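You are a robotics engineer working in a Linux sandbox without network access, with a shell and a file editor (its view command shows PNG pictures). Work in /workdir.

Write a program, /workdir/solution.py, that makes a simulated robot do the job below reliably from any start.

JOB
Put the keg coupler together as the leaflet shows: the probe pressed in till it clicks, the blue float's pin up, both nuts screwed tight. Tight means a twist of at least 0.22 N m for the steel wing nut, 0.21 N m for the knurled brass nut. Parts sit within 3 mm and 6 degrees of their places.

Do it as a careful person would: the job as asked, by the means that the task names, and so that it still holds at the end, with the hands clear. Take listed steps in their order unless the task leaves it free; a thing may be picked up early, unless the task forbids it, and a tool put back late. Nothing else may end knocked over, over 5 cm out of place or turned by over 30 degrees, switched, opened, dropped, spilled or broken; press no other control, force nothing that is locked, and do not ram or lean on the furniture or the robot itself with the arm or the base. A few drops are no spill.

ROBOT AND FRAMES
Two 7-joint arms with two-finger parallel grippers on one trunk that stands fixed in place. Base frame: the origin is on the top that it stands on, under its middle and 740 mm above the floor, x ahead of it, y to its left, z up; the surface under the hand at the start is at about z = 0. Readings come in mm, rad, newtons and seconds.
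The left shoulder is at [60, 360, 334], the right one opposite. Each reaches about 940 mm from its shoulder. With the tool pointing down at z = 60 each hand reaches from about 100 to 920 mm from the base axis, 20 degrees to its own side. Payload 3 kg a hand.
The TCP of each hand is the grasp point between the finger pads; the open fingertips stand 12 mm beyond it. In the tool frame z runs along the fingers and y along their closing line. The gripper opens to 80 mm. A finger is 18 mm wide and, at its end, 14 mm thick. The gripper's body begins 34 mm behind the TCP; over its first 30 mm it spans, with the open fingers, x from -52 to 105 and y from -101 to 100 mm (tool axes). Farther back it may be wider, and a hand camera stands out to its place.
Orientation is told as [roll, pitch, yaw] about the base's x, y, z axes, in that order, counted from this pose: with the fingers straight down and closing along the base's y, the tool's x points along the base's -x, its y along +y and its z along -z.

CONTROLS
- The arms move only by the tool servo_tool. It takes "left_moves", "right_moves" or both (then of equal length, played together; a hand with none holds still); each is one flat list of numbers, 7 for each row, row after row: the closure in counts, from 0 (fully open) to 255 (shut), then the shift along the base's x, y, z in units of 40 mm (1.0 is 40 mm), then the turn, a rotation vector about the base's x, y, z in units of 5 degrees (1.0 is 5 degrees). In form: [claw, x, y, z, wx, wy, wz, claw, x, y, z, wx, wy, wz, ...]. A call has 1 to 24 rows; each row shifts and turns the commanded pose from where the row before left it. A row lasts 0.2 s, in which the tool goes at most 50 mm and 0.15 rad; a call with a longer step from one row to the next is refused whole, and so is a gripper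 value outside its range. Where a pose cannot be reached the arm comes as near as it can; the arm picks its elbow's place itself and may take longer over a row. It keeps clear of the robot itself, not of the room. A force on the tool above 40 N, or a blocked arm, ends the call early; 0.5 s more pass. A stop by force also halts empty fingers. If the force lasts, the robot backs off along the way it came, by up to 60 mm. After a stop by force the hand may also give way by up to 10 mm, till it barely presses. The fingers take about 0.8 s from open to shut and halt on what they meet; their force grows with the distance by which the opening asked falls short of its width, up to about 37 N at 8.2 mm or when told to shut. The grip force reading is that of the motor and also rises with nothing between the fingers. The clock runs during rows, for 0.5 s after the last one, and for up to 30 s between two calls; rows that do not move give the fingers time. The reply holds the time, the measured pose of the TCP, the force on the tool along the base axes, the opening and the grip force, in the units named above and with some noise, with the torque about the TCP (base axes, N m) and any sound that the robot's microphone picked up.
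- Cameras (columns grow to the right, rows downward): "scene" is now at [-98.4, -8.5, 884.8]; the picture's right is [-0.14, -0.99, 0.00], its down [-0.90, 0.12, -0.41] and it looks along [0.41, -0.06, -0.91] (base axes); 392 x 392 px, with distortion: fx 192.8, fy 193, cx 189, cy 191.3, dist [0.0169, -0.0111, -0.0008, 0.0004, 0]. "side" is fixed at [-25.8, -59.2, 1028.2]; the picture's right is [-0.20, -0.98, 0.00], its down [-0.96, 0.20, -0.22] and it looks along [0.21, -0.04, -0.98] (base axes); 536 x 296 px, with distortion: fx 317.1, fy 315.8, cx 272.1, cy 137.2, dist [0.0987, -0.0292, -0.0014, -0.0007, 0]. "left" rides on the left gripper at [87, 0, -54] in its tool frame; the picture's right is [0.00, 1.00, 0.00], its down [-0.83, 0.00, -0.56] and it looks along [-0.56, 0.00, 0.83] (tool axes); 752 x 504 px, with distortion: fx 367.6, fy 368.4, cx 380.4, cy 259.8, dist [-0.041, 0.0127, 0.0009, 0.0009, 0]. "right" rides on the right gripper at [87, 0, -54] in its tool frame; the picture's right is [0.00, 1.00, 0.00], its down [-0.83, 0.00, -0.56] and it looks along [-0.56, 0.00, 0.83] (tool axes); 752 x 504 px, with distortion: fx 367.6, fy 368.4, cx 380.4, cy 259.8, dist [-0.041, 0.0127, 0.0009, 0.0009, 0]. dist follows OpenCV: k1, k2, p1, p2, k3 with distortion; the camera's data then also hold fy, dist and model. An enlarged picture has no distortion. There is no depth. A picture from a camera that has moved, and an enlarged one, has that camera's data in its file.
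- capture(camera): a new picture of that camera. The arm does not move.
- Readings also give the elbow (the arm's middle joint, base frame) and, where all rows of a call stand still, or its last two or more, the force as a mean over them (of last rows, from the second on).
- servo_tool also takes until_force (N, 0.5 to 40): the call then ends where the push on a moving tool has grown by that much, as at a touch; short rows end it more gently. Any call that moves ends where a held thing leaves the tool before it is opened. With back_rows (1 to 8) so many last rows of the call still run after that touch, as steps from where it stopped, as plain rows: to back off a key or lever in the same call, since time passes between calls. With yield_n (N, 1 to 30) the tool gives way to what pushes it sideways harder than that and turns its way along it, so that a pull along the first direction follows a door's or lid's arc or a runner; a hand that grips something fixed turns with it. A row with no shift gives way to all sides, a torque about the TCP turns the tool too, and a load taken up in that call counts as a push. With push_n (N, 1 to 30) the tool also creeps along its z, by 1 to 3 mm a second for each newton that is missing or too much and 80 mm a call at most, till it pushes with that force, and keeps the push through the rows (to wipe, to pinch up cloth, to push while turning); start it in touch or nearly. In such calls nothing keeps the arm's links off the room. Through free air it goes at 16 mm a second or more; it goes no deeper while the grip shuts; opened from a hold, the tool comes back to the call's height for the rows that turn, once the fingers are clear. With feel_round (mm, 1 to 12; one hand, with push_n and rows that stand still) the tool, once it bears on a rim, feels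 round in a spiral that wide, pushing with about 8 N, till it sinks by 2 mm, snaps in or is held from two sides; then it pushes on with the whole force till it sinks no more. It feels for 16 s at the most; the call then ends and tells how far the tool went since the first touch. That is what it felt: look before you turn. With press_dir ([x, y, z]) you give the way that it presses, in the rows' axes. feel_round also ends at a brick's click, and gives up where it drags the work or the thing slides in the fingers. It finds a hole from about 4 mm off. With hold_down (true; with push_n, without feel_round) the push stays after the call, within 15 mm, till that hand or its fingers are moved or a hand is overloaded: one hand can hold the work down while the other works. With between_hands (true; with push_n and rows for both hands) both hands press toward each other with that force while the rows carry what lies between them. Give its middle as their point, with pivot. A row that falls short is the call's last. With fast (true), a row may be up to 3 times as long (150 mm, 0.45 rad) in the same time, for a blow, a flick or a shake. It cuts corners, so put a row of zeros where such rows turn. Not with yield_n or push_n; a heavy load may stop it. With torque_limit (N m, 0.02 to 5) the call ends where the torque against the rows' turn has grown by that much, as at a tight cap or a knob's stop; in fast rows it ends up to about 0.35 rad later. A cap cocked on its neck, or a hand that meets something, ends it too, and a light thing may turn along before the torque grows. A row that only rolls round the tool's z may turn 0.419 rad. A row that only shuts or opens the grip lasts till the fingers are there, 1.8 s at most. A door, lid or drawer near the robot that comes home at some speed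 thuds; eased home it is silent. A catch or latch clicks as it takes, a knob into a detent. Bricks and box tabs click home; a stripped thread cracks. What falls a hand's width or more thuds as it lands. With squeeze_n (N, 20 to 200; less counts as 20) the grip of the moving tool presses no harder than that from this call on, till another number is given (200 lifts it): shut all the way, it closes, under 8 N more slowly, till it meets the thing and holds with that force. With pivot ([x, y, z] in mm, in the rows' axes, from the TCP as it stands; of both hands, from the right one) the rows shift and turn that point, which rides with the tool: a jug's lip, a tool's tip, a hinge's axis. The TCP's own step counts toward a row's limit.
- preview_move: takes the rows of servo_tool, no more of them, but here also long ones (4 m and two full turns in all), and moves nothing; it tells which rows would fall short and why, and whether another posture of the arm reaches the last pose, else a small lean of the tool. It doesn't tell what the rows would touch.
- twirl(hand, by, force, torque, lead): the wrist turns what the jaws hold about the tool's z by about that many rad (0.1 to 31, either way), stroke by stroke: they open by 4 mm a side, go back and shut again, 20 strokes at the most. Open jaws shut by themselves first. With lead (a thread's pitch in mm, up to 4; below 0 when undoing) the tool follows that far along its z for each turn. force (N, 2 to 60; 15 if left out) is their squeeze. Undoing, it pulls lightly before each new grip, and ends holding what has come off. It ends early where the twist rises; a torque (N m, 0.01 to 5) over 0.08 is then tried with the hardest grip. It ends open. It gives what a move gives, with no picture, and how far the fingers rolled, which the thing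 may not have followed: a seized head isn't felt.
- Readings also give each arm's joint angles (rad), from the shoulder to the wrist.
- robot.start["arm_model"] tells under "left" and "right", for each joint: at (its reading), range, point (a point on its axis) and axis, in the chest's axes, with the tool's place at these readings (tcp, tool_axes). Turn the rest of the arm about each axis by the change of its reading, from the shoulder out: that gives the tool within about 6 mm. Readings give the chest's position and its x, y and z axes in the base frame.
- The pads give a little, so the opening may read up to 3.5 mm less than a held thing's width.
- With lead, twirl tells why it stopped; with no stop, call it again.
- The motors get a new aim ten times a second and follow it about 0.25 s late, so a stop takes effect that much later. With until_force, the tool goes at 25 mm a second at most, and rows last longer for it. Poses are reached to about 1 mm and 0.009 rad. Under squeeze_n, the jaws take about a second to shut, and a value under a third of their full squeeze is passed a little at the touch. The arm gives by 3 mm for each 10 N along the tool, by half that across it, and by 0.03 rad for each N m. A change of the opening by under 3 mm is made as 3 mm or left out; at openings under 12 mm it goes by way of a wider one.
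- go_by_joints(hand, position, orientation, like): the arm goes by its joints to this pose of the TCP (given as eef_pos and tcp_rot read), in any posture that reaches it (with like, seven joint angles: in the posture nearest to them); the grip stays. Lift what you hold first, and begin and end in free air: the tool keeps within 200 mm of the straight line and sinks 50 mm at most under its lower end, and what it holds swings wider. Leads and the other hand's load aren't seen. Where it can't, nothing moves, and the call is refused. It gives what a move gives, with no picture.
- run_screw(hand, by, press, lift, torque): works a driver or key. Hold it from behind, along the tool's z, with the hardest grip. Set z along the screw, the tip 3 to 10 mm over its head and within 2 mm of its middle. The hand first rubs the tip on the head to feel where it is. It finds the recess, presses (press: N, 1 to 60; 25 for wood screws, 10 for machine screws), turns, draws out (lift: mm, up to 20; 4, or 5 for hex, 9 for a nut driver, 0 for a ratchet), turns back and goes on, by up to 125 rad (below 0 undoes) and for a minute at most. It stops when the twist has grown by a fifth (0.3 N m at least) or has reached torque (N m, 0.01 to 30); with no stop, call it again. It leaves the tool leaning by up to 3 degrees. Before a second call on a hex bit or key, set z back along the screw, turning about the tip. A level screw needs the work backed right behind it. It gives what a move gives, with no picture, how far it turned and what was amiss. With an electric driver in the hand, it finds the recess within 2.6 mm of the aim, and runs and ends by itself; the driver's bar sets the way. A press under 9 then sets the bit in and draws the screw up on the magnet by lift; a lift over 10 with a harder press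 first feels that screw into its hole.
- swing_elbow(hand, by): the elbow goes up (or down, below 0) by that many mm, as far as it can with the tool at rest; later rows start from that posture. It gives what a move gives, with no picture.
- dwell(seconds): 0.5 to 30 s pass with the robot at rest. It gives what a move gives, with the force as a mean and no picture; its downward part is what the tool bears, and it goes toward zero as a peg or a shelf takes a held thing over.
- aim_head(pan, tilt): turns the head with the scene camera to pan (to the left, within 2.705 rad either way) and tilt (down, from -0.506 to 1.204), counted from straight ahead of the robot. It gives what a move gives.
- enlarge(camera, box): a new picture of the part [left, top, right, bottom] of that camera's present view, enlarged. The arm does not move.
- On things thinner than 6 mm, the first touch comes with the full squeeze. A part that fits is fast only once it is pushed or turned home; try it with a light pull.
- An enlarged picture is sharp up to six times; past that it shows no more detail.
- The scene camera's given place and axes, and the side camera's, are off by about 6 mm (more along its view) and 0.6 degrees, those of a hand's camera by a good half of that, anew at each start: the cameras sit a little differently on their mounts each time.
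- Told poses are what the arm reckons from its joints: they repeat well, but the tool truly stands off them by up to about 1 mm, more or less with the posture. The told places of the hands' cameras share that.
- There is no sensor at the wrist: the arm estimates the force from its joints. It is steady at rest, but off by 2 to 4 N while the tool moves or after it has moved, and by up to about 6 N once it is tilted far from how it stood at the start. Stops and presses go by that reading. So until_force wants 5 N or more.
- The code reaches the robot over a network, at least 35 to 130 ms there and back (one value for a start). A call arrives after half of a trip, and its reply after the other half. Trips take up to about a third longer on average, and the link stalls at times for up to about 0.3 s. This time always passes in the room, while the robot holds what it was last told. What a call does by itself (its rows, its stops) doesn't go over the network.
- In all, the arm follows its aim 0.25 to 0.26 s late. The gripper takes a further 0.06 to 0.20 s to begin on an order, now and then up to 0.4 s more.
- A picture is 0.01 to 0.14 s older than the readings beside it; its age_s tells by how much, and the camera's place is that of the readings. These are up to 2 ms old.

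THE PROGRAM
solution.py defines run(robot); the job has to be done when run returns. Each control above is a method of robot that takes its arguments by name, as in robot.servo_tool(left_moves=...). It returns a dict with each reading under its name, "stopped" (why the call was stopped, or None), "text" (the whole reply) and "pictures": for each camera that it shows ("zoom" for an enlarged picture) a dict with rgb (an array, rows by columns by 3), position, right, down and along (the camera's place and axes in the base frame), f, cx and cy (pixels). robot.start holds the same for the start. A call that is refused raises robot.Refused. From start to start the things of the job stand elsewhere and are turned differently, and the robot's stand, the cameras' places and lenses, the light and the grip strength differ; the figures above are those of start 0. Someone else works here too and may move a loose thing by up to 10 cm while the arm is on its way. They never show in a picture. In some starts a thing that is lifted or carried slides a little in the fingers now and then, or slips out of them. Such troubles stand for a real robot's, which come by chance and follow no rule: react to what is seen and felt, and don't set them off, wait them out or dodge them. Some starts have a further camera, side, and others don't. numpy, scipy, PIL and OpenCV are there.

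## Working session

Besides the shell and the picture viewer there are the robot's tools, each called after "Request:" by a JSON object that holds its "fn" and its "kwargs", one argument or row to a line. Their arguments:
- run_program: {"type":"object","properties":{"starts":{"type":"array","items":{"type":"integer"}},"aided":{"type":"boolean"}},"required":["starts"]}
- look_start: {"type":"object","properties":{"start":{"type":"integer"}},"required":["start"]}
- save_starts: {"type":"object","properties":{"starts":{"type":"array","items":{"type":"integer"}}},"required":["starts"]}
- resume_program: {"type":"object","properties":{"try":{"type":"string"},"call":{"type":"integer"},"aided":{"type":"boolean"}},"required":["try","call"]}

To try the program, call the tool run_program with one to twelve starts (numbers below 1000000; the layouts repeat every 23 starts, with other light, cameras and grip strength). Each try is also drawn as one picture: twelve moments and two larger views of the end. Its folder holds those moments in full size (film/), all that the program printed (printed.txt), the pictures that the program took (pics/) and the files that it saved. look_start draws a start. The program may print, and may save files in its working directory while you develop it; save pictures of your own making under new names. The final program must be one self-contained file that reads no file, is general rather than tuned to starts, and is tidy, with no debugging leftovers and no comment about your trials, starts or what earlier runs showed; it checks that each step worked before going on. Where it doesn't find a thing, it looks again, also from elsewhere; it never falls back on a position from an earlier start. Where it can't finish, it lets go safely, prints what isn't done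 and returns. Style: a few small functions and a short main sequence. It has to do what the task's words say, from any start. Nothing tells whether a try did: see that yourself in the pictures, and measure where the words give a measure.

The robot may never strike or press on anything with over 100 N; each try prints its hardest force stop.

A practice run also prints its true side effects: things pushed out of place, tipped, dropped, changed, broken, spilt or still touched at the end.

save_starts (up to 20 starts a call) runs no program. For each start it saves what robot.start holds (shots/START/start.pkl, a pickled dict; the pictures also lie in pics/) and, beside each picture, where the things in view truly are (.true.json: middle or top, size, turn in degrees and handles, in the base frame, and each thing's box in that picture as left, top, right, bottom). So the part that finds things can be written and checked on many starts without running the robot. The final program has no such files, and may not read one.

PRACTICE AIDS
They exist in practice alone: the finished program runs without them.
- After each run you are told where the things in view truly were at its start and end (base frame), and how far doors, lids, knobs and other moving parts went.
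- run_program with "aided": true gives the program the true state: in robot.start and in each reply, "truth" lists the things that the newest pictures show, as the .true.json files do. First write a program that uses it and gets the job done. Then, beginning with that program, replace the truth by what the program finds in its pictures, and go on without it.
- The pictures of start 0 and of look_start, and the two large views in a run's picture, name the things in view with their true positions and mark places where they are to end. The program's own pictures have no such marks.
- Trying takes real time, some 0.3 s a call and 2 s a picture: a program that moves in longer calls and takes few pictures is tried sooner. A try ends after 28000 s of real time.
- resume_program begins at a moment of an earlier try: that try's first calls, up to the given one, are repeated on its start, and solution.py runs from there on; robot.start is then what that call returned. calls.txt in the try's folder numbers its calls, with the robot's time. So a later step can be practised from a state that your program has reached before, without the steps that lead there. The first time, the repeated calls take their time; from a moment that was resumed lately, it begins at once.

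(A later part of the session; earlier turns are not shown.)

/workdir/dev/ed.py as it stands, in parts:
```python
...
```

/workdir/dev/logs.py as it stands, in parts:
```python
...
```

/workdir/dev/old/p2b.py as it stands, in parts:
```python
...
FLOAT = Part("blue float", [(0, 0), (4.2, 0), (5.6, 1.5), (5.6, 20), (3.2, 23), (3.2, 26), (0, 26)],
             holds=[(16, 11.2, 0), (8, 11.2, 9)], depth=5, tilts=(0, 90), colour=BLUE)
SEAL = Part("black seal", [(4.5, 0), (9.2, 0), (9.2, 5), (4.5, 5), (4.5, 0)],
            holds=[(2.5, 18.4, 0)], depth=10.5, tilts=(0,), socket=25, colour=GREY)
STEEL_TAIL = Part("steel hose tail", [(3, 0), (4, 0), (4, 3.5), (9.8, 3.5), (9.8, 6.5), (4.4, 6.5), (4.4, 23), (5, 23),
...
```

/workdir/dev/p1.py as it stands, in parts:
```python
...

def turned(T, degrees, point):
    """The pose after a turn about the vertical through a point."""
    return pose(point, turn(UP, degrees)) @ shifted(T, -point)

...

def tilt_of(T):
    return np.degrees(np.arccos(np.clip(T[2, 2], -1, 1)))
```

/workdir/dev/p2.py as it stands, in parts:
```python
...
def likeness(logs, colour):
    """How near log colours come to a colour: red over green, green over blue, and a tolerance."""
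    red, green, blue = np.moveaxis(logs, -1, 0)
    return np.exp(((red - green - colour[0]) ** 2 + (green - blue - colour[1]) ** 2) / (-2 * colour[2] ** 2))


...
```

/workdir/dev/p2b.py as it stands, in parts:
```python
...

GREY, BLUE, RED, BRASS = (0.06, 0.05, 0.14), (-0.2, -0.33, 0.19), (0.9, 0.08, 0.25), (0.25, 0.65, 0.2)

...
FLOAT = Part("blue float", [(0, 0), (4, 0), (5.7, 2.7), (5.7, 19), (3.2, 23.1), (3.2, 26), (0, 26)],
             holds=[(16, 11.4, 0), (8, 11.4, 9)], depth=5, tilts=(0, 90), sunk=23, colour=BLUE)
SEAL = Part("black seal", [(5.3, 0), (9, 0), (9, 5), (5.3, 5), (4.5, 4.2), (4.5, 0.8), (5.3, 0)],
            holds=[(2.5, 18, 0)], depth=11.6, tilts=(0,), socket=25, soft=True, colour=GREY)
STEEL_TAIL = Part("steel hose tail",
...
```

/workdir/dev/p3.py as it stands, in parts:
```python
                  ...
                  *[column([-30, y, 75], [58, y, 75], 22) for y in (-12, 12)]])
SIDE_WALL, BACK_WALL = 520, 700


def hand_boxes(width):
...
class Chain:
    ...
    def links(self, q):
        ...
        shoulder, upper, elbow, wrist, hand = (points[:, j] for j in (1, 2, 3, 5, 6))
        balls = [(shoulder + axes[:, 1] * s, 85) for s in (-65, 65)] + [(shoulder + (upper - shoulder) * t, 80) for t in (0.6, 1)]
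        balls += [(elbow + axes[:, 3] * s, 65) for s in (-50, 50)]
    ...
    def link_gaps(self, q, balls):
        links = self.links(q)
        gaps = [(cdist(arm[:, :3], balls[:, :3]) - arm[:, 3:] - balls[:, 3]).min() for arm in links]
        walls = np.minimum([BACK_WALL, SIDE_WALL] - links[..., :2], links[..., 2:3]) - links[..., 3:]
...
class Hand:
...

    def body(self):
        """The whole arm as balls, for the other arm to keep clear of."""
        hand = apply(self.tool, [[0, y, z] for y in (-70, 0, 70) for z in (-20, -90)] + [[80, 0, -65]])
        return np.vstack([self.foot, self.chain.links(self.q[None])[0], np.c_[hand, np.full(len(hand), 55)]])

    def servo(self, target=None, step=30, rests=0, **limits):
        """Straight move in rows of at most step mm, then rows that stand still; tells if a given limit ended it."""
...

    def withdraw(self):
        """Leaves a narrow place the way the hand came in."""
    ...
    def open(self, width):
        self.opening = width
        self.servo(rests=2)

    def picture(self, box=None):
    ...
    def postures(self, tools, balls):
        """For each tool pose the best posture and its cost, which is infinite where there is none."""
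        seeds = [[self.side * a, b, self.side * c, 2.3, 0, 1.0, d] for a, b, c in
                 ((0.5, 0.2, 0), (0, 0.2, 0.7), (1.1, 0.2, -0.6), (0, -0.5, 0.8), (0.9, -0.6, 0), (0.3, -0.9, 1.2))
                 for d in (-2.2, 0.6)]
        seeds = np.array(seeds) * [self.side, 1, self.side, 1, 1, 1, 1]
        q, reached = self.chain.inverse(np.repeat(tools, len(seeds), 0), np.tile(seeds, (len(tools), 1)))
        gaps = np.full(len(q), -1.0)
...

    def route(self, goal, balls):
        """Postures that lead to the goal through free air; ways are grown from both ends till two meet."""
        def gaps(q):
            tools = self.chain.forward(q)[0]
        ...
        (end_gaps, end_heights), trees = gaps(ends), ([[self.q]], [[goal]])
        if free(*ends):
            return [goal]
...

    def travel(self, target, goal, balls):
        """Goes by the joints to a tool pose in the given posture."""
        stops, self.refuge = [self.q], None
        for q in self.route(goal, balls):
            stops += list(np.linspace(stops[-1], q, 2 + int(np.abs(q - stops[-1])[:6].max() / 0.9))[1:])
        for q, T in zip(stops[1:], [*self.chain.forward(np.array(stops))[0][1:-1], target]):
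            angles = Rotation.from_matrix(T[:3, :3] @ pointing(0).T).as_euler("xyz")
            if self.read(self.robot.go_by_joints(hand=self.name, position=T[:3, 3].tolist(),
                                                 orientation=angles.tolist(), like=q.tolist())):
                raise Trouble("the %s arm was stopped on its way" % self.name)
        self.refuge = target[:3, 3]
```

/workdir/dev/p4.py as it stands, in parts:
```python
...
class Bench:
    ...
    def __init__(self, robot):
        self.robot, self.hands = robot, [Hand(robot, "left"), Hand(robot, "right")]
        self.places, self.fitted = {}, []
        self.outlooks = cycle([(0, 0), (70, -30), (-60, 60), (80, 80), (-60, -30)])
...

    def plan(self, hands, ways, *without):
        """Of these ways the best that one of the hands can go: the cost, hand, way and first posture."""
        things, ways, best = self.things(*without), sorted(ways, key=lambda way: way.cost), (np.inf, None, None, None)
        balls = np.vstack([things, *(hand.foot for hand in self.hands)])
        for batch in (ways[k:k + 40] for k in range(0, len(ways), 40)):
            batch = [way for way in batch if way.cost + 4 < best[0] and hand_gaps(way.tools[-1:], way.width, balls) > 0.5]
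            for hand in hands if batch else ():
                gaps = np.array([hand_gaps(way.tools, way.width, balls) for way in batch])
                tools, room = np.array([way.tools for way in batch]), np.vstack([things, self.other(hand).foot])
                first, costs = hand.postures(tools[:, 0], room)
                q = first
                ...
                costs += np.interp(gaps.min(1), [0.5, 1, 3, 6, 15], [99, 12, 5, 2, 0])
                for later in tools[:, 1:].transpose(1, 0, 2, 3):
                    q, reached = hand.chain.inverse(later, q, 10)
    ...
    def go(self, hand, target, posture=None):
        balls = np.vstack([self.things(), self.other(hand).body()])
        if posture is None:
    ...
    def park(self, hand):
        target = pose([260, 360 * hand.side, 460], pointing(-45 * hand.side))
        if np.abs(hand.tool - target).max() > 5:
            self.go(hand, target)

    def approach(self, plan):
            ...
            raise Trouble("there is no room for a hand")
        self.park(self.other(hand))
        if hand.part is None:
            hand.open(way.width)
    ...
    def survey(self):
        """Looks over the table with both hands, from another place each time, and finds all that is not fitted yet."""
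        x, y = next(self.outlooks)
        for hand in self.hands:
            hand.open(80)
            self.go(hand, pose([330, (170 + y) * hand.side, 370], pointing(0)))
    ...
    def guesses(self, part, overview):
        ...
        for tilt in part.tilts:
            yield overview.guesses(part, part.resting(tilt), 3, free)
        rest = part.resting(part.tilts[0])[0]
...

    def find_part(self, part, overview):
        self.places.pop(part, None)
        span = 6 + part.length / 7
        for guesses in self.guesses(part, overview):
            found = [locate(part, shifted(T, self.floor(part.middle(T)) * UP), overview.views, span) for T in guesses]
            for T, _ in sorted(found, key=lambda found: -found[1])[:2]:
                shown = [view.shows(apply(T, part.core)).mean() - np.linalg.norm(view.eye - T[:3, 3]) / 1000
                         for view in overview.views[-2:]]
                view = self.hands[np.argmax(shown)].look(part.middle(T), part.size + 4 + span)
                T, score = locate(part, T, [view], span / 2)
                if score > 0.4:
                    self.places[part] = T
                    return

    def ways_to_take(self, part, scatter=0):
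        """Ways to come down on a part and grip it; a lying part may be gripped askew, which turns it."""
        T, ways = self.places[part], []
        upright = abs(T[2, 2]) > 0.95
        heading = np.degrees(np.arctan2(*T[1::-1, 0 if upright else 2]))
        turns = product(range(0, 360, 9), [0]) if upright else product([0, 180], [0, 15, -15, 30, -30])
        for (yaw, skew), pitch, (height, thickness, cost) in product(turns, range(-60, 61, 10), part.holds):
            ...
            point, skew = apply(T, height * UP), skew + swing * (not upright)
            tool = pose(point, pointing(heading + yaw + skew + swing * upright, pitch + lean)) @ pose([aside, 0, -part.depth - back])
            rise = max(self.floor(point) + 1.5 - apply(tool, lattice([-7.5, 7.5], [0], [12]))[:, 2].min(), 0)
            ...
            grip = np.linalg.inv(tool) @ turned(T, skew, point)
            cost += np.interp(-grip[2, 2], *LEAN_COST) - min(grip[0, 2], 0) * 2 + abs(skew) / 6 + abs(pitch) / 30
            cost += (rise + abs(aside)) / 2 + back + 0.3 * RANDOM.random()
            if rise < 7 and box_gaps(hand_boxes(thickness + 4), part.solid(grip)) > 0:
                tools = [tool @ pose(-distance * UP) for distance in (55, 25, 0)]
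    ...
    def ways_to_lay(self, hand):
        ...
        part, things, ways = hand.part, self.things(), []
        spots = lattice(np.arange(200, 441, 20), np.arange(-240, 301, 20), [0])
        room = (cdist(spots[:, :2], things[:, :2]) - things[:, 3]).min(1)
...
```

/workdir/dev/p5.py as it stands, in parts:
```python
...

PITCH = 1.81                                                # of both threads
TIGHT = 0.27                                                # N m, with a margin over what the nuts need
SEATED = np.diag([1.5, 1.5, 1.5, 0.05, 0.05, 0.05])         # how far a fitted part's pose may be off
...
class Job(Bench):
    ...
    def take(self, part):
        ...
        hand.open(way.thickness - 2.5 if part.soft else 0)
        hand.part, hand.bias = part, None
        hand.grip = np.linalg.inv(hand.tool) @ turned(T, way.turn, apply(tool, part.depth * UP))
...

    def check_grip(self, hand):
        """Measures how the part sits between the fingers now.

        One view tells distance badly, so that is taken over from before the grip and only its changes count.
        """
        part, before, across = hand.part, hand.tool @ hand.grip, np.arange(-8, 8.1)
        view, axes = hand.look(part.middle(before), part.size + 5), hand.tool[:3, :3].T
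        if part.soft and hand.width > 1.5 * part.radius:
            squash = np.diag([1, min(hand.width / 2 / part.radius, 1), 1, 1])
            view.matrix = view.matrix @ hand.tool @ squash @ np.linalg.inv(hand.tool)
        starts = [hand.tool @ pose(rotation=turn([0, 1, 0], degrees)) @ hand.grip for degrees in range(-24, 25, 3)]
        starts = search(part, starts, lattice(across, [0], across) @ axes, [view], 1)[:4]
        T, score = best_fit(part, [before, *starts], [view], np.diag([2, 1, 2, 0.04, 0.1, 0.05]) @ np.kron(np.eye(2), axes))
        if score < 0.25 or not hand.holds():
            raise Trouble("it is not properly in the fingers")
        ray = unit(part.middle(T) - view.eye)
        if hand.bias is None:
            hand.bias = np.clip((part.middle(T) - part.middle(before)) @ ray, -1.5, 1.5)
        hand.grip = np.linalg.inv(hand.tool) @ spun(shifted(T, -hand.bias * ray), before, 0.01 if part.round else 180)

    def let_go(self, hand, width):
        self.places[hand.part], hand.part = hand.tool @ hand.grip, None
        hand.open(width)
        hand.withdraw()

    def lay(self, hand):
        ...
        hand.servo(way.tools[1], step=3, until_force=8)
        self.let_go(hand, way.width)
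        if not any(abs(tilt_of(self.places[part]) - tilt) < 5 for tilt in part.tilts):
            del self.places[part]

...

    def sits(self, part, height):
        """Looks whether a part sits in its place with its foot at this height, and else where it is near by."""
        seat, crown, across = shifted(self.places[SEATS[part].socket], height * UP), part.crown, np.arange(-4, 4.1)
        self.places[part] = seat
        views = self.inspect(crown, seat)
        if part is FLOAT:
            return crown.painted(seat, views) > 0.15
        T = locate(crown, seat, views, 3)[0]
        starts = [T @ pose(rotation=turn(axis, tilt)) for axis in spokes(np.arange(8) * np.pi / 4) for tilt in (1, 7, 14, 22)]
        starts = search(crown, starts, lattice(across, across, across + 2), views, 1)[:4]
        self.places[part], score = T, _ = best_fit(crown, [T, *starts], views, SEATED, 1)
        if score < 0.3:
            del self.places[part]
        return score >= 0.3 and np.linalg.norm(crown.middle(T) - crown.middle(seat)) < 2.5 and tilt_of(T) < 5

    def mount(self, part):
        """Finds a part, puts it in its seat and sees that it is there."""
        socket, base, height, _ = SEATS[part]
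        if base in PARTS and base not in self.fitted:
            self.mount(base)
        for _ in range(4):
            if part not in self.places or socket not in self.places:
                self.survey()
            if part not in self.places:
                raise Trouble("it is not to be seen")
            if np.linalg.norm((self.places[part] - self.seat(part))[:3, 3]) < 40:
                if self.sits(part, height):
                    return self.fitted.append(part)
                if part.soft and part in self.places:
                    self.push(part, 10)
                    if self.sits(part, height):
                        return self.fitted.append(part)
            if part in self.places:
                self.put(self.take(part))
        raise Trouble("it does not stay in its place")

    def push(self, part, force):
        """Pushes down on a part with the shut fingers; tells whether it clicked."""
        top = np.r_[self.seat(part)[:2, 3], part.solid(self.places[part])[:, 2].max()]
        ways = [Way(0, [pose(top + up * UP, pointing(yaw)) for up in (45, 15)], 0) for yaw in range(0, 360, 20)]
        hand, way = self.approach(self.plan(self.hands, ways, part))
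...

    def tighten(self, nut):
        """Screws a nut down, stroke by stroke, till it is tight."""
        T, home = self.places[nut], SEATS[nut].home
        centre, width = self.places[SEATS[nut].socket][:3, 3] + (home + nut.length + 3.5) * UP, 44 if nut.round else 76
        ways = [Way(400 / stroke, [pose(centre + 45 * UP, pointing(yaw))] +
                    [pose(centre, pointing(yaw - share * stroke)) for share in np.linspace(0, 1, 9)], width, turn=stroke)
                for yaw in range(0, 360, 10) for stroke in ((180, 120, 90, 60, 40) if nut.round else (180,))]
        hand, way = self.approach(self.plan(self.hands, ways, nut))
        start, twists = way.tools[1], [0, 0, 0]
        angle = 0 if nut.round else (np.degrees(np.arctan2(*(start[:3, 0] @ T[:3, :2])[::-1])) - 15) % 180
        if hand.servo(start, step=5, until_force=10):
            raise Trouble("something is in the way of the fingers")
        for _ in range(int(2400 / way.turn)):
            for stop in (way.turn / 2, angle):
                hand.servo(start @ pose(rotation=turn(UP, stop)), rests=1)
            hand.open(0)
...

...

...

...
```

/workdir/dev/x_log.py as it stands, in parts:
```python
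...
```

```bash
cd /workdir/dev; cat > /tmp/p.py <<'EOF'
exec(open('/workdir/dev/ed.py').read())
sub('p3.py',("(shoulder + (upper - shoulder) * t, 80) for t in (0.6, 1)]","(shoulder + (upper - shoulder) * t, 72) for t in (0.6, 1)]"),
("        links = self.links(q)\n","        links = self.links(q)[:, 2:]\n"),
("SIDE_WALL, BACK_WALL = 520, 700\n","SIDE_WALL, BACK_WALL = 520, 700\nPARKED = np.array([0, -0.9, 0, 2.1, 0, 1.95, -0.8])\n"),
("""    def body(self):
        \"\"\"The whole arm as balls, for the other arm to keep clear of.\"\"\"
        hand = apply(self.tool, [[0, y, z] for y in (-70, 0, 70) for z in (-20, -90)] + [[80, 0, -65]])
        return np.vstack([self.foot, self.chain.links(self.q[None])[0], np.c_[hand, np.full(len(hand), 55)]])
""","""    def body(self, q):
        \"\"\"The whole arm in a posture as balls, for the other arm to keep clear of.\"\"\"
        hand = apply(self.chain.forward(q[None])[0][0], [*lattice([0], [-70, 0, 70], [-20, -90]), [80, 0, -65]])
        return np.vstack([self.foot, self.chain.links(q[None])[0], np.c_[hand, np.full(len(hand), 55)]])
"""),
("""        seeds = [[self.side * a, b, self.side * c, 2.3, 0, 1.0, d] for a, b, c in
                 ((0.5, 0.2, 0), (0, 0.2, 0.7), (1.1, 0.2, -0.6), (0, -0.5, 0.8), (0.9, -0.6, 0), (0.3, -0.9, 1.2))
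                 for d in (-2.2, 0.6)]
        seeds = np.array(seeds) * [self.side, 1, self.side, 1, 1, 1, 1]
""","""        shoulders = (0.5, 0.2, 0), (0, 0.2, 0.7), (1.1, 0.2, -0.6), (0, -0.5, 0.8), (0.9, -0.6, 0), (0.3, -0.9, 1.2)
        seeds = [[*shoulder, 2.3, 0, 1.0, roll] for shoulder in shoulders for roll in (-2.2, 0.6)]
"""))
between('p3.py','    def servo(self, target','    def withdraw','''    def move(self, shift=0 * UP, spin=0 * UP, step=30, rests=0, **limits):
        """Shifts and turns (a vector in degrees) in rows of at most step mm, then rests; tells if a limit ended it."""
        claw, most = 255 * (1 - self.opening / 80), 20 if limits.get("fast") else 7
        count = int(min(24 - rests, np.ceil(max(np.linalg.norm(shift) / step, np.linalg.norm(spin) / most))))
        rows = [claw, *shift / 40 / max(count, 1), *spin / 5 / max(count, 1)] * count + [claw, 0, 0, 0, 0, 0, 0] * rests
        stopped = self.read(self.robot.servo_tool(**{self.name + "_moves": [float(v) for v in rows or [claw] + [0] * 6]}, **limits))
        if stopped and "asked" not in stopped:
            raise Trouble(stopped)
        return bool(stopped)

    def servo(self, target, **options):
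        """Moves straight from the measured pose to a target."""
        spin = Rotation.from_matrix(target[:3, :3] @ self.tool[:3, :3].T).as_rotvec(degrees=True)
        return self.move(target[:3, 3] - self.tool[:3, 3], spin, **options)

    def screw(self, degrees, **options):
        """Turns clockwise about the vertical and sinks by as much as a nut does."""
        return self.move(-degrees / 360 * PITCH * UP, -degrees * UP, **options)

''')
sub('p3.py',("        self.servo(rests=2)\n","        self.move(rests=2)\n"),
("PARKED = np","PITCH = 1.81                                  # of both threads\nPARKED = np"))
between('p3.py','    def route(self','        def gaps(q)','''    def route(self, goal, balls, direct):
        """Postures that lead to the goal through free air; ways are grown from both ends till two meet."""
''')
sub('p3.py',("        if free(*ends):","        if direct and free(*ends):"))
between('p3.py','    def travel(self',None,'''    def travel(self, target, goal, balls):
        """Goes by the joints to a tool pose in the given posture, by another route where the robot refuses one."""
        for refusals in range(5):
            stops, self.refuge = [self.q], None
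            for q in self.route(goal, balls, direct=not refusals):
                stops += list(np.linspace(stops[-1], q, 2 + int(np.abs(q - stops[-1])[:6].max() / 0.9))[1:])
            try:
                for q, T in zip(stops[1:], [*self.chain.forward(np.array(stops))[0][1:-1], target]):
                    angles = Rotation.from_matrix(T[:3, :3] @ pointing(0).T).as_euler("xyz")
                    if self.read(self.robot.go_by_joints(hand=self.name, position=T[:3, 3].tolist(),
                                                         orientation=angles.tolist(), like=q.tolist())):
                        raise Trouble("the %s arm was stopped on its way" % self.name)
            except self.robot.Refused:
                continue
            self.refuge = target[:3, 3]
            return
        raise Trouble("the robot finds no way for the %s arm" % self.name)
''')
between('p4.py','    def plan(self','                first, costs','''    def plan(self, hands, ways, *without):
        """Of these ways the best that one of the hands can go: the cost, hand, way and first posture."""
        things, ways, best = self.things(*without), sorted(ways, key=lambda way: way.cost), (np.inf, None, None, None)
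        fixed = np.vstack([things, *(hand.foot for hand in self.hands)])
        for batch in (ways[k:k + 40] for k in range(0, len(ways), 40)):
            batch = [way for way in batch if way.cost + 4 < best[0] and hand_gaps(way.tools[-1:], way.width, fixed) > 0.5]
            for hand in hands if batch else ():
                tools, room = np.array([way.tools for way in batch]), np.vstack([things, self.other(hand).body(PARKED)])
                gaps = np.array([hand_gaps(way.tools, way.width, np.vstack([room, hand.foot])) for way in batch])
''')
sub('p4.py',("                for later in tools[:, 1:]","""                for failed in self.failed:
                    costs += 6 * np.exp(-(((tools[:, -1] - failed) * [3, 3, 3, 0.05]) ** 2).sum((1, 2)))
                for later in tools[:, 1:]"""),
("self.places, self.fitted = {}, []","self.places, self.fitted, self.failed, self.way = {}, [], [], None"),
("self.other(hand).body()])","self.other(hand).body(self.other(hand).q)])"),
("""        target = pose([260, 360 * hand.side, 460], pointing(-45 * hand.side))
        if np.abs(hand.tool - target).max() > 5:
            self.go(hand, target)
""","""        if np.abs(hand.q - PARKED).max() > 0.15:
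            self.go(hand, hand.chain.forward(PARKED[None])[0][0], PARKED)
"""),
("        self.park(self.other(hand))\n","        self.way = way\n        self.park(self.other(hand))\n"),
("""        x, y = next(self.outlooks)
        for hand in self.hands:
""","""        x, y = next(self.outlooks)
        for hand in sorted(self.hands, key=lambda hand: hand.tool[2, 3]):
"""),
("+ abs(skew) / 6 + abs(pitch) / 30\n","+ abs(pitch) / 30\n            cost += abs(skew) / 6 + max(abs(skew) - 15, 0) * abs(height - part.centre[2]) / 20\n"),
("np.arange(-240, 301, 20)","np.arange(-240, 241, 20)"))
EOF
python3 /tmp/p.py; grep "find_part" ../runs/027_start4/notes.txt | grep PROBE | cut -c1-150; for s in 1 2 4 11; do grep find_part ../runs/027_start$s/notes.txt | head -16 | awk '{for(i=1;i<=NF;i++) if($i=="v1") printf "%s:%s ", $5,$(i+1)}'; echo; done
```

```text
[9 c22] find_part loc PROBE [ 321.8 -124.7   15.2][ 0.99 -0.01  0.15] d[  6.3 -10.5   0.2] v1 0.26 p0.88 err[ 148.4 -102.     8.3] tilt86
[10 c23] find_part loc PROBE [322.3  15.   16.2][0.99 0.03 0.12] d[7.3 8.2 1.9] v1 0.25 p0.95 err[148.9  39.3   8.2] tilt86
[11 c24] find_part loc PROBE [219.7 -16.6   0.3][0. 0. 1.] d[1.9 9.4 0. ] v1 0.13 p0.64 err[ 4.7  6.4 29.3] tilt86
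[12 c25] find_part loc PROBE [314.3  85.8   0.3][0. 0. 1.] d[0.6 6.9 0. ] v1 0.18 p0.84 err[ 99.3 108.8  29.3] tilt86
[13 c26] find_part loc PROBE [325.5 -63.5  13.4][0.99 0.   0.15] d[ 0.6 -5.9 -0.4] v1 0.21 p0.71 err[152.  -40.4   6.9] tilt86
[14 c27] find_part loc PROBE [322.4 -19.   11.9][0.99 0.   0.14] d[-2.5  0.5 -1.4] v1 0.2 p0.62 err[149.    4.1   4.9] tilt86
[30 c65] find_part loc PROBE [191.7 -57.7  11.2][0.57 0.82 0.06] d[ 0.1  0.7 -1.8] v1 0.55 p0.82 err[ 0.7 -0.3  0.8] tilt86
PROBE:0.6 FLOAT:0.56 SEAL:0.61 STEEL_TAIL:0.61 WING_NUT:0.63 VALVE:0.77 BRASS_TAIL:0.54 BRASS_NUT:0.75 
PROBE:0.67 FLOAT:0.57 SEAL:0.66 STEEL_TAIL:0.7 WING_NUT:0.58 VALVE:0.32 VALVE:0.31 VALVE:0.77 BRASS_TAIL:0.59 BRASS_NUT:0.59 
PROBE:0.26 PROBE:0.25 PROBE:0.13 PROBE:0.18 PROBE:0.21 PROBE:0.2 FLOAT:0.5 SEAL:0.57 STEEL_TAIL:0.69 WING_NUT:0.53 VALVE:0.73 BRASS_TAIL:0.7 BRASS_NUT:0.54 PROBE:0.55 FLOAT:0.49 SEAL:0.6 
PROBE:0.6 FLOAT:0.21 FLOAT:0.17 FLOAT:0.41 SEAL:0.61 STEEL_TAIL:0.63 WING_NUT:0.58 VALVE:0.75 BRASS_TAIL:0.55 BRASS_NUT:0.66 PROBE:0.59 FLOAT:0.18 FLOAT:0.08 FLOAT:0.41 SEAL:0.62 STEEL_TAIL:0.66 
```

```bash
cd /workdir/dev; cat > /tmp/t.py <<'EOF'
exec(open('/workdir/dev/logs.py').read())
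disc=Shape(colour=BLUE,core=np.vstack([spokes(np.arange(12)*np.pi/6)*r for r in (1.5,3,4.5)])+[0,0,30.5])
for run in ('024','025','027_start1/','027_start2','027_start4','027_start11'):
    R=runlog(run.rstrip('/')) if run!='027_start1/' else pickle.load(open('/workdir/runs/027_start1/log.pkl','rb')); log=R['log']; o=[];o2=[];o3=[]
    for i,c in enumerate(log):
        for n,T,sh,who in c.get('fits',[])[-1:]:
            if n=='SEAL' and sh>0.3:
                v=V(c); g=v.sample(v.logs,apply(T,SEAL.core)[None])[0][:,1]; o.append('%s %.1f/%.1f'%(who[:7],np.median(g),np.percentile(g,80)))
            if n in('PROBE.crown','FLOAT.crown') and who in('sits','check_base'):
                v=V(c); P=pose([*(PROBE.crown.middle(T) if n[0]=='P' else T[:3,3])[:2],122]); g=v.sample(v.logs,apply(P,SEAL.core)[None])[0][:,1]; o2.append('%.1f'%np.median(g))
                P[2,3]=90; l=v.sample(v.logs,apply(P,disc.core)[None])[0]; 
                o3.append('%s %.2f(%.2f %.2f)'%(n[0],disc.painted(P,[v]),np.median(l[:,0]-l[:,1]),np.median(l[:,1]-l[:,2])))
    print(run,'seal',o,'\n   bare',o2,'\n   float',o3)
EOF
OMP_NUM_THREADS=1 python3 /tmp/t.py
```

```text
Traceback (most recent call last):
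  File "/tmp/t.py", line 2, in <module>
    disc=Shape(colour=BLUE,core=np.vstack([spokes(np.arange(12)*np.pi/6)*r for r in (1.5,3,4.5)])+[0,0,30.5])
  File "<string>", line 172, in __init__
ValueError: need at least one array to concatenate
```

```bash
cd /workdir/dev; sed -i 's/disc=Shape(colour=BLUE,/disc=Shape(rings=[(5,30)],colour=BLUE,/' /tmp/t.py; OMP_NUM_THREADS=1 python3 /tmp/t.py
```

```text
024 seal ['find_pa 4.1/5.0', 'take 3.7/4.4', 'take 3.7/4.5', 'check_g 3.7/3.7', 'check_g 3.7/3.8', 'find_pa 4.8/4.8', 'find_pa 4.3/4.8', 'find_pa 4.9/5.2', 'find_pa 5.0/5.2', 'find_pa 4.8/4.9', 'find_pa 4.9/5.3', 'find_pa 4.9/5.2'] 
   bare ['3.7', '3.7', '3.7', '3.7', '3.7', '3.6', '3.9', '3.8', '3.9', '3.9'] 
   float ['P 0.19(-0.05 -0.02)', 'P 0.21(-0.06 -0.02)', 'P 0.20(-0.05 -0.02)', 'P 0.20(-0.06 -0.02)', 'P 0.16(-0.05 -0.00)', 'P 0.17(-0.05 -0.01)', 'F 0.82(-0.18 -0.22)', 'F 0.67(-0.13 -0.18)', 'P 0.85(-0.19 -0.24)', 'P 0.82(-0.17 -0.22)']
025 seal ['take 3.8/4.6', 'take 3.8/4.7', 'check_g 3.7/3.7', 'check_g 3.8/3.9', 'sits 3.9/3.9', 'sits 3.9/4.0', 'check_b 3.9/4.0', 'check_b 3.9/4.1'] 
   bare ['4.1', '4.0'] 
   float ['P 0.91(-0.24 -0.29)', 'P 0.91(-0.21 -0.26)']
027_start1/ seal ['find_pa 4.3/5.2'] 
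   bare [] 
   float []
027_start2 seal ['find_pa 4.3/5.2', 'take 3.7/4.6', 'take 3.8/4.7', 'check_g 3.7/3.7', 'check_g 5.3/5.3'] 
   bare ['3.7', '3.7', '3.8', '3.7', '3.7', '3.7', '3.9', '3.9', '4.0', '4.0', '4.0', '3.9', '4.1', '4.1'] 
   float ['P 0.13(-0.00 0.00)', 'P 0.12(-0.00 0.00)', 'P 0.13(-0.00 0.00)', 'P 0.13(-0.00 0.00)', 'P 0.13(-0.00 0.00)', 'P 0.13(-0.00 0.00)', 'F 0.65(-0.18 -0.24)', 'F 0.73(-0.20 -0.24)', 'F 0.65(-0.18 -0.23)', 'F 0.73(-0.19 -0.23)', 'F 0.63(-0.19 -0.22)', 'F 0.74(-0.20 -0.24)', 'P 0.69(-0.16 -0.23)', 'P 0.79(-0.17 -0.24)']
027_start4 seal ['find_pa 4.0/4.8', 'find_pa 4.1/4.9', 'take 3.8/4.6', 'take 3.9/4.8', 'check_g 3.8/3.8', 'check_g 3.7/3.8', 'sits 3.9/3.9', 'sits 4.0/4.2', 'check_b 3.9/4.0', 'check_b 3.8/4.0'] 
   bare ['3.7', '3.7', '3.6', '3.7', '3.8', '3.6', '4.1', '3.8', '4.0', '4.0'] 
   float ['P 0.09(0.05 0.00)', 'P 0.08(0.05 0.01)', 'P 0.09(0.04 0.01)', 'P 0.08(0.05 0.02)', 'P 0.08(0.05 0.02)', 'P 0.09(0.04 0.00)', 'F 0.81(-0.14 -0.23)', 'F 0.56(-0.10 -0.17)', 'P 0.87(-0.20 -0.26)', 'P 0.82(-0.16 -0.24)']
027_start11 seal ['find_pa 4.3/5.3', 'find_pa 4.4/5.1', 'take 3.7/4.5', 'take 3.7/4.5', 'check_g 3.6/3.7', 'sits 3.7/3.7', 'sits 3.7/3.8', 'sits 4.0/4.0', 'sits 3.9/4.1', 'check_b 3.9/4.0', 'check_b 3.9/3.9'] 
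   bare ['3.8', '3.7', '3.7', '3.8', '4.0', '4.0', '4.0', '3.8'] 
   float ['P 0.09(0.04 0.01)', 'P 0.09(0.04 0.02)', 'P 0.09(0.03 0.02)', 'P 0.09(0.04 0.02)', 'F 0.60(-0.12 -0.16)', 'F 0.86(-0.19 -0.24)', 'P 0.86(-0.21 -0.26)', 'P 0.75(-0.17 -0.21)']
```

```bash
cd /workdir/dev; cat > /tmp/p.py <<'EOF'
exec(open('/workdir/dev/ed.py').read())
sub('p2.py',('''    """How near log colours come to a colour: red over green, green over blue, and a tolerance."""
    red, green, blue = np.moveaxis(logs, -1, 0)
    return np.exp(((red - green - colour[0]) ** 2 + (green - blue - colour[1]) ** 2) / (-2 * colour[2] ** 2))
''','''    """How near log colours come to a colour: red over green, green over blue, a tolerance and the most green."""
    red, green, blue = np.moveaxis(logs, -1, 0)
    hue = np.exp(((red - green - colour[0]) ** 2 + (green - blue - colour[1]) ** 2) / (-2 * colour[2] ** 2))
    return hue / (1 + np.exp(6 * (green - colour[3])))
'''))
sub('p2b.py',("GREY, BLUE, RED, BRASS = (0.06, 0.05, 0.14), (-0.2, -0.33, 0.19), (0.9, 0.08, 0.25), (0.25, 0.65, 0.2)",
"GREY, BLACK, BLUE = (0.06, 0.05, 0.14, 9), (0.04, 0.03, 0.16, 4.6), (-0.2, -0.33, 0.19, 9)\nRED, BRASS = (0.9, 0.08, 0.25, 9), (0.25, 0.65, 0.2, 9)"),
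("tilts=(0, 90), sunk=23, colour=BLUE)\n","tilts=(0, 90), colour=BLUE)\nFLOAT.crown = Shape([(0, 29), (6.3, 29), (6.3, 31), (0, 31)], colour=BLUE)    # the probe's mouth, blue once the float is in\n"),
("socket=25, soft=True, colour=GREY)","socket=25, soft=True, colour=BLACK,\n            core=spokes(np.arange(24) * 2.4) * 7 + 4.5 * UP)"))
between('p4.py','    def find_part(self','    def ways_to_take','''    def find_part(self, part, overview):
        """Takes enlarged pictures of the likely places till one shows the part clearly; else the best one has to do."""
        self.places.pop(part, None)
        span, best = 6 + part.length / 7, 0.3
        for guesses in self.guesses(part, overview):
            found = [locate(part, shifted(T, self.floor(part.middle(T)) * UP), overview.views, span) for T in guesses]
            for T, _ in sorted(found, key=lambda found: -found[1])[:2]:
                shown = [view.shows(apply(T, part.core)).mean() - np.linalg.norm(view.eye - T[:3, 3]) / 1000
                         for view in overview.views[-2:]]
                view = self.hands[np.argmax(shown)].look(part.middle(T), part.size + 4 + span)
                spot = np.r_[part.middle(T)[:2], self.floor(part.middle(T))]
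                others = [shifted(part.resting(tilt)[0], spot) for tilt in part.tilts if abs(tilt - tilt_of(T)) > 10]
                for T, score in [locate(part, T, [view], span / 2), *(locate(part, T, [view], span) for T in others)]:
                    if score > best:
                        self.places[part], best = T, score
                if best > 0.42:
                    return

''')
sub('p4.py',("overview.guesses(part, part.resting(tilt), 3, free)","overview.guesses(part, part.resting(tilt), 4, free)"))
sub('p5.py',("PITCH = 1.81                                                # of both threads\nTIGHT = 0.27                                                # N m, with a margin over what the nuts need\n",""),
("hand.part, hand.bias = part, None","hand.part, hand.bias = part, 0"),
("            hand.servo(rests=2)\n","            hand.move(rests=2)\n"),
("        self.let_go(hand, way.width)\n\n    def check_base","        self.delivered.add(part)\n        self.let_go(hand, way.width)\n\n    def check_base"),
("        for _ in range(6):\n","        for _ in range(8):\n"),
('''"-", trouble)\n''','''"-", trouble)\n                self.failed += [self.way.tools[-1]] if self.way else []\n'''))
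sub('p4.py',("self.places, self.fitted, self.failed, self.way = {}, [], [], None","self.places, self.delivered, self.fitted, self.failed, self.way = {}, set(), [], [], None"))
between('p5.py','    def check_grip','    def let_go','''    def check_grip(self, hand):
        """Measures how the part sits between the fingers now.

        One view tells distance badly: as long as the part has not slid across the view, its distance is kept.
        """
        part, before, across = hand.part, hand.tool @ hand.grip, np.arange(-8, 8.1)
        view, axes = hand.look(part.middle(before), part.size + 5), hand.tool[:3, :3].T
        if part.soft and hand.width > 1.5 * part.radius:
            squash = np.diag([1, min(hand.width / 2 / part.radius, 1), 1, 1])
            view.matrix = view.matrix @ hand.tool @ squash @ np.linalg.inv(hand.tool)
        starts = [turned(before, roll, part.middle(before), axes[0]) for roll in ((0, -7, 7) if part.soft else (0,))]
        starts = [turned(T, pitch, part.middle(T), axes[1]) for T in starts for pitch in range(-24, 25, 3)]
        starts = search(part, starts, lattice(across, [0], across) @ axes, [view], 1)[:4]
        freedom = np.diag([2, 1, 2, 0.1 if part.soft else 0.04, 0.1, 0.05]) @ np.kron(np.eye(2), axes)
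        (T, score), slid = best_fit(part, [before], [view], freedom), best_fit(part, starts, [view], freedom)
        T, score = slid if slid[1] > 1.1 * score else (T, score)
        if score < 0.18 or not hand.holds():
            raise Trouble("it is not properly in the fingers")
        ray, change = unit(part.middle(T) - view.eye), part.middle(T) - part.middle(before)
        if abs(change @ np.cross(ray, axes[1])) < 1.5:
            hand.bias = change @ ray
        hand.grip = np.linalg.inv(hand.tool) @ spun(shifted(T, -hand.bias * ray), before, 0.01 if part.round else 180)

''')
sub('p1.py',('''def turned(T, degrees, point):
    """The pose after a turn about the vertical through a point."""
    return pose(point, turn(UP, degrees)) @ shifted(T, -point)''','''def turned(T, degrees, point, axis=UP):
    """The pose after a turn about an axis through a point."""
    return pose(point, turn(axis, degrees)) @ shifted(T, -point)'''),
('''def tilt_of(T):''','''def heading(T, axis=0):
    """The direction of one of a pose's axes as seen from above, in degrees."""
    return np.degrees(np.arctan2(T[1, axis], T[0, axis]))


def tilt_of(T):'''))
sub('p4.py',("        heading = np.degrees(np.arctan2(*T[1::-1, 0 if upright else 2]))\n","        along = heading(T, 0 if upright else 2)\n"),("pointing(heading + yaw","pointing(along + yaw"))
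between('p5.py','    def sits(self','    def push','''    def sits(self, part, height):
        """Looks whether a part sits in its place with its foot at this height, and else where it is near by."""
        seat, crown, across = shifted(self.places[SEATS[part].socket], height * UP), part.crown, np.arange(-4, 4.1)
        T = self.places[part] = seat
        views = self.inspect(crown, seat)
        if part is FLOAT:
            seen = crown.painted(seat, views) > 0.4
        else:
            T = locate(crown, seat, views, 3)[0]
            starts = [T @ pose(rotation=turn(axis, tilt)) for axis in spokes(np.arange(8) * np.pi / 4) for tilt in (1, 7, 14, 22)]
            starts = search(crown, starts, lattice(across, across, across + 2), views, 1)[:4]
            T, score = best_fit(crown, [T, *starts], views, SEATED, 1)
            self.places[part], seen = T, score > 0.28
        if not seen:
            del self.places[part]
        return seen and np.linalg.norm(crown.middle(T) - crown.middle(seat)) < 2.5 and tilt_of(T) < 5

    def mount(self, part):
        """Finds a part, puts it in its seat and sees that it is there."""
        socket, base, height, _ = SEATS[part]
        if base in PARTS and base not in self.fitted:
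            self.mount(base)
        if part not in self.places or socket not in self.places:
            self.survey()
        if part in self.delivered:
            self.places.setdefault(part, self.seat(part))
        for _ in range(5):
            if part in self.places and np.linalg.norm((self.places[part] - self.seat(part))[:3, 3]) < 40:
                if self.sits(part, height):
                    return self.fitted.append(part)
                if part.soft and part in self.places:
                    self.push(part, 10)
                    if self.sits(part, height):
                        return self.fitted.append(part)
            if part not in self.places:
                raise Trouble("it has to be looked for")
            self.put(self.take(part))
        raise Trouble("it does not stay in its place")

''')
between('p5.py','    def tighten(self','    def recover','''    def tighten(self, nut):
        """Screws a nut down with the longest strokes that there is room for, and sees that it is home."""
        socket, _, height, home = SEATS[nut]
        if nut not in self.places:
            self.sits(nut, (height + home) / 2)
        if nut not in self.places:
            raise Trouble("it is not to be seen")
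        centre, width = self.places[socket][:3, 3] + (home + nut.length + 3.5) * UP, 44 if nut.round else 76
        ways = [Way(400 / stroke, [pose(centre + 45 * UP, pointing(yaw))] +
                    [pose(centre, pointing(yaw - share * stroke)) for share in np.linspace(0, 1, 9)], width, turn=stroke)
                for yaw in range(0, 360, 10) for stroke in ((180, 120, 90, 60, 40) if nut.round else (180,))]
        hand, way = self.approach(self.plan(self.hands, ways, nut))
        wings = heading(self.places.pop(nut))
        if hand.servo(way.tools[1], step=5, until_force=10):
            raise Trouble("something is in the way of the fingers")
        self.wind(hand, way, 0 if nut.round else (heading(way.tools[1]) - wings - 15) % 180, 2 * nut.radius)
        hand.withdraw()
        if not self.sits(nut, home):
            raise Trouble("it is not home")

    def wind(self, hand, way, lead_in, hub):
        """Grips and turns, stroke by stroke, till the twist has stayed so high for a while that the nut is tight."""
        def angle():
            return (heading(way.tools[1]) - heading(hand.tool) + 90) % 360 - 90

        idle, strain = [], 0
        for _ in range(int(2400 / way.turn)):
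            hand.screw(-angle(), fast=True, rests=1)
            idle.append(hand.twist)
            hand.servo(way.tools[1], rests=1)
            idle.append(hand.twist)
            if lead_in:
                hand.screw(lead_in, fast=True, rests=1)
            hand.open(0)
            idle.append(hand.twist)
            if abs(hand.width - hub) > 4:
                raise Trouble("the fingers do not sit on the hub")
            while angle() < way.turn - 2 and strain < 0.9:
                blocked = hand.screw(min(6 if strain else 30, way.turn - angle()), torque_limit=0.7)
                strain = max(strain + (0.7 if blocked else hand.twist - np.mean(idle)) - 0.16, 0)
            hand.open(way.width)
            if strain >= 0.9:
                return
            lead_in = 0
        raise Trouble("it does not get tight")

''')
sub('x_log.py',("if not l.startswith(('left','right','time_s','chest','head','stops so far'))]","if not l.startswith(('left_','right_','left joints','right joints','time_s','chest','head','stops so far'))]"),
("            except s.Refused as e: note('REFUSED',n,who,e); raise\n","            except s.Refused as e:\n                note('REFUSED',n,who,e,k.get('hand'),np.array(k.get('position',0)),np.array(k.get('like',0)),'from',*[h.q for h in STATE['job'].hands]); raise\n            if n=='go_by_joints':\n                d=np.abs(np.array(r[k['hand']+'_joint angles'])-k['like']).max(); q0=STATE['job'].hands[k['hand']=='right'].q\n                GO.append((q0,k['like'],r[k['hand']+'_joint angles'],r['time_s']-STATE['t']))\n                if d>0.15: note('POSTURE off',d,who)\n"),
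("REAL={};","GO=[]; REAL={};"),("log=LOG,notes=NOTES,","log=LOG,notes=NOTES,go=GO,"),
("fitted=[NAMES[k] for k in b.fitted],","fitted=[NAMES[k] for k in b.fitted],delivered=[NAMES[k] for k in b.delivered],"),
("b.fitted=[SH[k] for k in d['fitted']]","b.fitted=[SH[k] for k in d['fitted']]; b.delivered={SH[k] for k in d.get('delivered',[])}"),
("        if who=='<genexpr>': who=f.f_back.f_code.co_name","        if who in('<genexpr>','<listcomp>'): who=f.f_back.f_code.co_name"))
sub('x_log.py',("NAMES={v:k for k,v in list(globals().items()) if isinstance(v,Shape)}","NAMES={v:k for k,v in list(globals().items()) if isinstance(v,Shape)}"))
EOF
python3 /tmp/p.py; sed -i 's/h.tool=pose(\[260, 360 \* h.side, 460\], pointing(-45 \* h.side)); h.q=h.postures(h.tool\[None\],MAST)\[0\]\[0\]/h.q=PARKED; h.tool=h.chain.forward(PARKED[None])[0][0]/' /tmp/e.py; cp /tmp/e.py e_plan.py; ./mk x_log.py; time ./par e_plan.py; python3 -c "
exec(open('sim.py').read()); b=Bench(FakeRobot(1)); print(b.hands[0].chain.forward(PARKED[None])[0][0])"
```

```text
0 13 probe 16 l h85 l79 s14 w14 g5 put 2 | nut 8 r h17 l-9 s0 w14 g9 put 2
1 19 probe 45 l h43 l126 s30 w29 g3 LAY 1 t87
2 28 probe 21 l h21 l86 s15 w21 g7 LAY 3 t86 | valve(early 33) 32 r h4 l-132 s0 w7 g6 LAY 24 t102
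3 23 probe 5 r h73 l76 s0 w14 g34 put 2 | nut(early 14) 15 l h17 l22 s0 w7 g5 put 2 | nut(early 9) 9 l h18 l-19 s0 w14 g26 put 2
4 11 probe 10 l h73 l86 s-15 w21 g8 put 3
5 6 probe 8 l h73 l-76 s0 w14 g15 put 2
6 50 probe 7 l h74 l-67 s0 w14 g14 put 2 | valve(early 20) 23 r h25 l16 s0 w7 g1 put 5
7 12 probe 15 r h21 l85 s0 w14 g11 LAY 1 t85
8 31 probe 5 r h73 l86 s0 w14 g35 put 3 | valve(early 7) 13 l h26 l12 s0 w7 g3 put 4
9 14 probe 16 r h22 l66 s0 w14 g11 LAY 1 t84
10 8 probe 8 l h73 l77 s0 w14 g13 put 3 | valve 9 l h25 l-19 s0 w14 g25 put 4
11 23 probe 15 r h74 l-56 s15 w14 g4 put 2 | float(early 14) 12 l h16 l-85 s1 w7 g15 put 12
12 12 probe 8 l h73 l76 s0 w7 g6 put 2
13 11 probe 5 l h73 l85 s0 w14 g27 put 3
14 12 probe 5 l h73 l76 s0 w14 g39 put 2
15 12 probe 5 r h73 l85 s0 w14 g12 put 3 | nut(early 9) 10 r h18 l9 s0 w7 g3 put 3
16 16 probe 7 r h73 l76 s0 w14 g11 put 2 | nut 7 r h19 l0 s0 w14 g7 put 3
17 15 probe 16 r h72 l-95 s0 w14 g14 LAY 1 t86
18 13 probe 8 r h75 l-46 s0 w14 g10 put 2 | nut(early 11) 11 r h17 l9 s0 w14 g8 put 2
19 13 probe 14 r h59 l86 s-15 w21 g4 LAY 1 t86 | tail 9 l h27 l-29 s0 w14 g20 put 1
20 16 probe 20 l h81 l-76 s15 w21 g3 put 1 | tail 8 l h27 l-29 s0 w14 g19 put 1
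21 8 probe 5 r h73 l86 s0 w14 g21 put 3
22 18 probe 21 r h9 l-86 s15 w21 g7 LAY 1 t86 | nut 7 l h18 l9 s0 w14 g7 put 2
[[ -0.7    0.72  -0.01 278.02]
 [  0.72   0.7    0.   360.  ]
 [  0.01  -0.01  -1.   603.6 ]
 [  0.     0.     0.     1.  ]]
real	3m49.376s
user	6m22.155s
sys	0m0.663s
```

```bash
cd /workdir/dev; ls; wc -l p*.py x_log.py; ls /workdir; nproc
```

```text
ba.py
ba2.py
base.py
e_plan.py
ed.py
fing.py
lib0.py
logs.py
meas.py
meas2.py
meas3.py
mk
mkdata.py
mont.py
old
p1.py
p2.py
p2_old.py
p2b.py
p2b_old.py
p3.py
p3_old.py
p4.py
p5.py
par
refine.py
res
show.py
sim.py
t1.py
tw
x1.py
x_log.py
x_res.py
x_survey.py
   93 p1.py
  240 p2.py
  195 p2_old.py
  107 p2b.py
   45 p2b_old.py
  248 p3.py
  177 p3_old.py
  243 p4.py
  267 p5.py
  128 x_log.py
 1743 total
__pycache__
data
dev
pics
runs
shots
solution.py
start0
2
```

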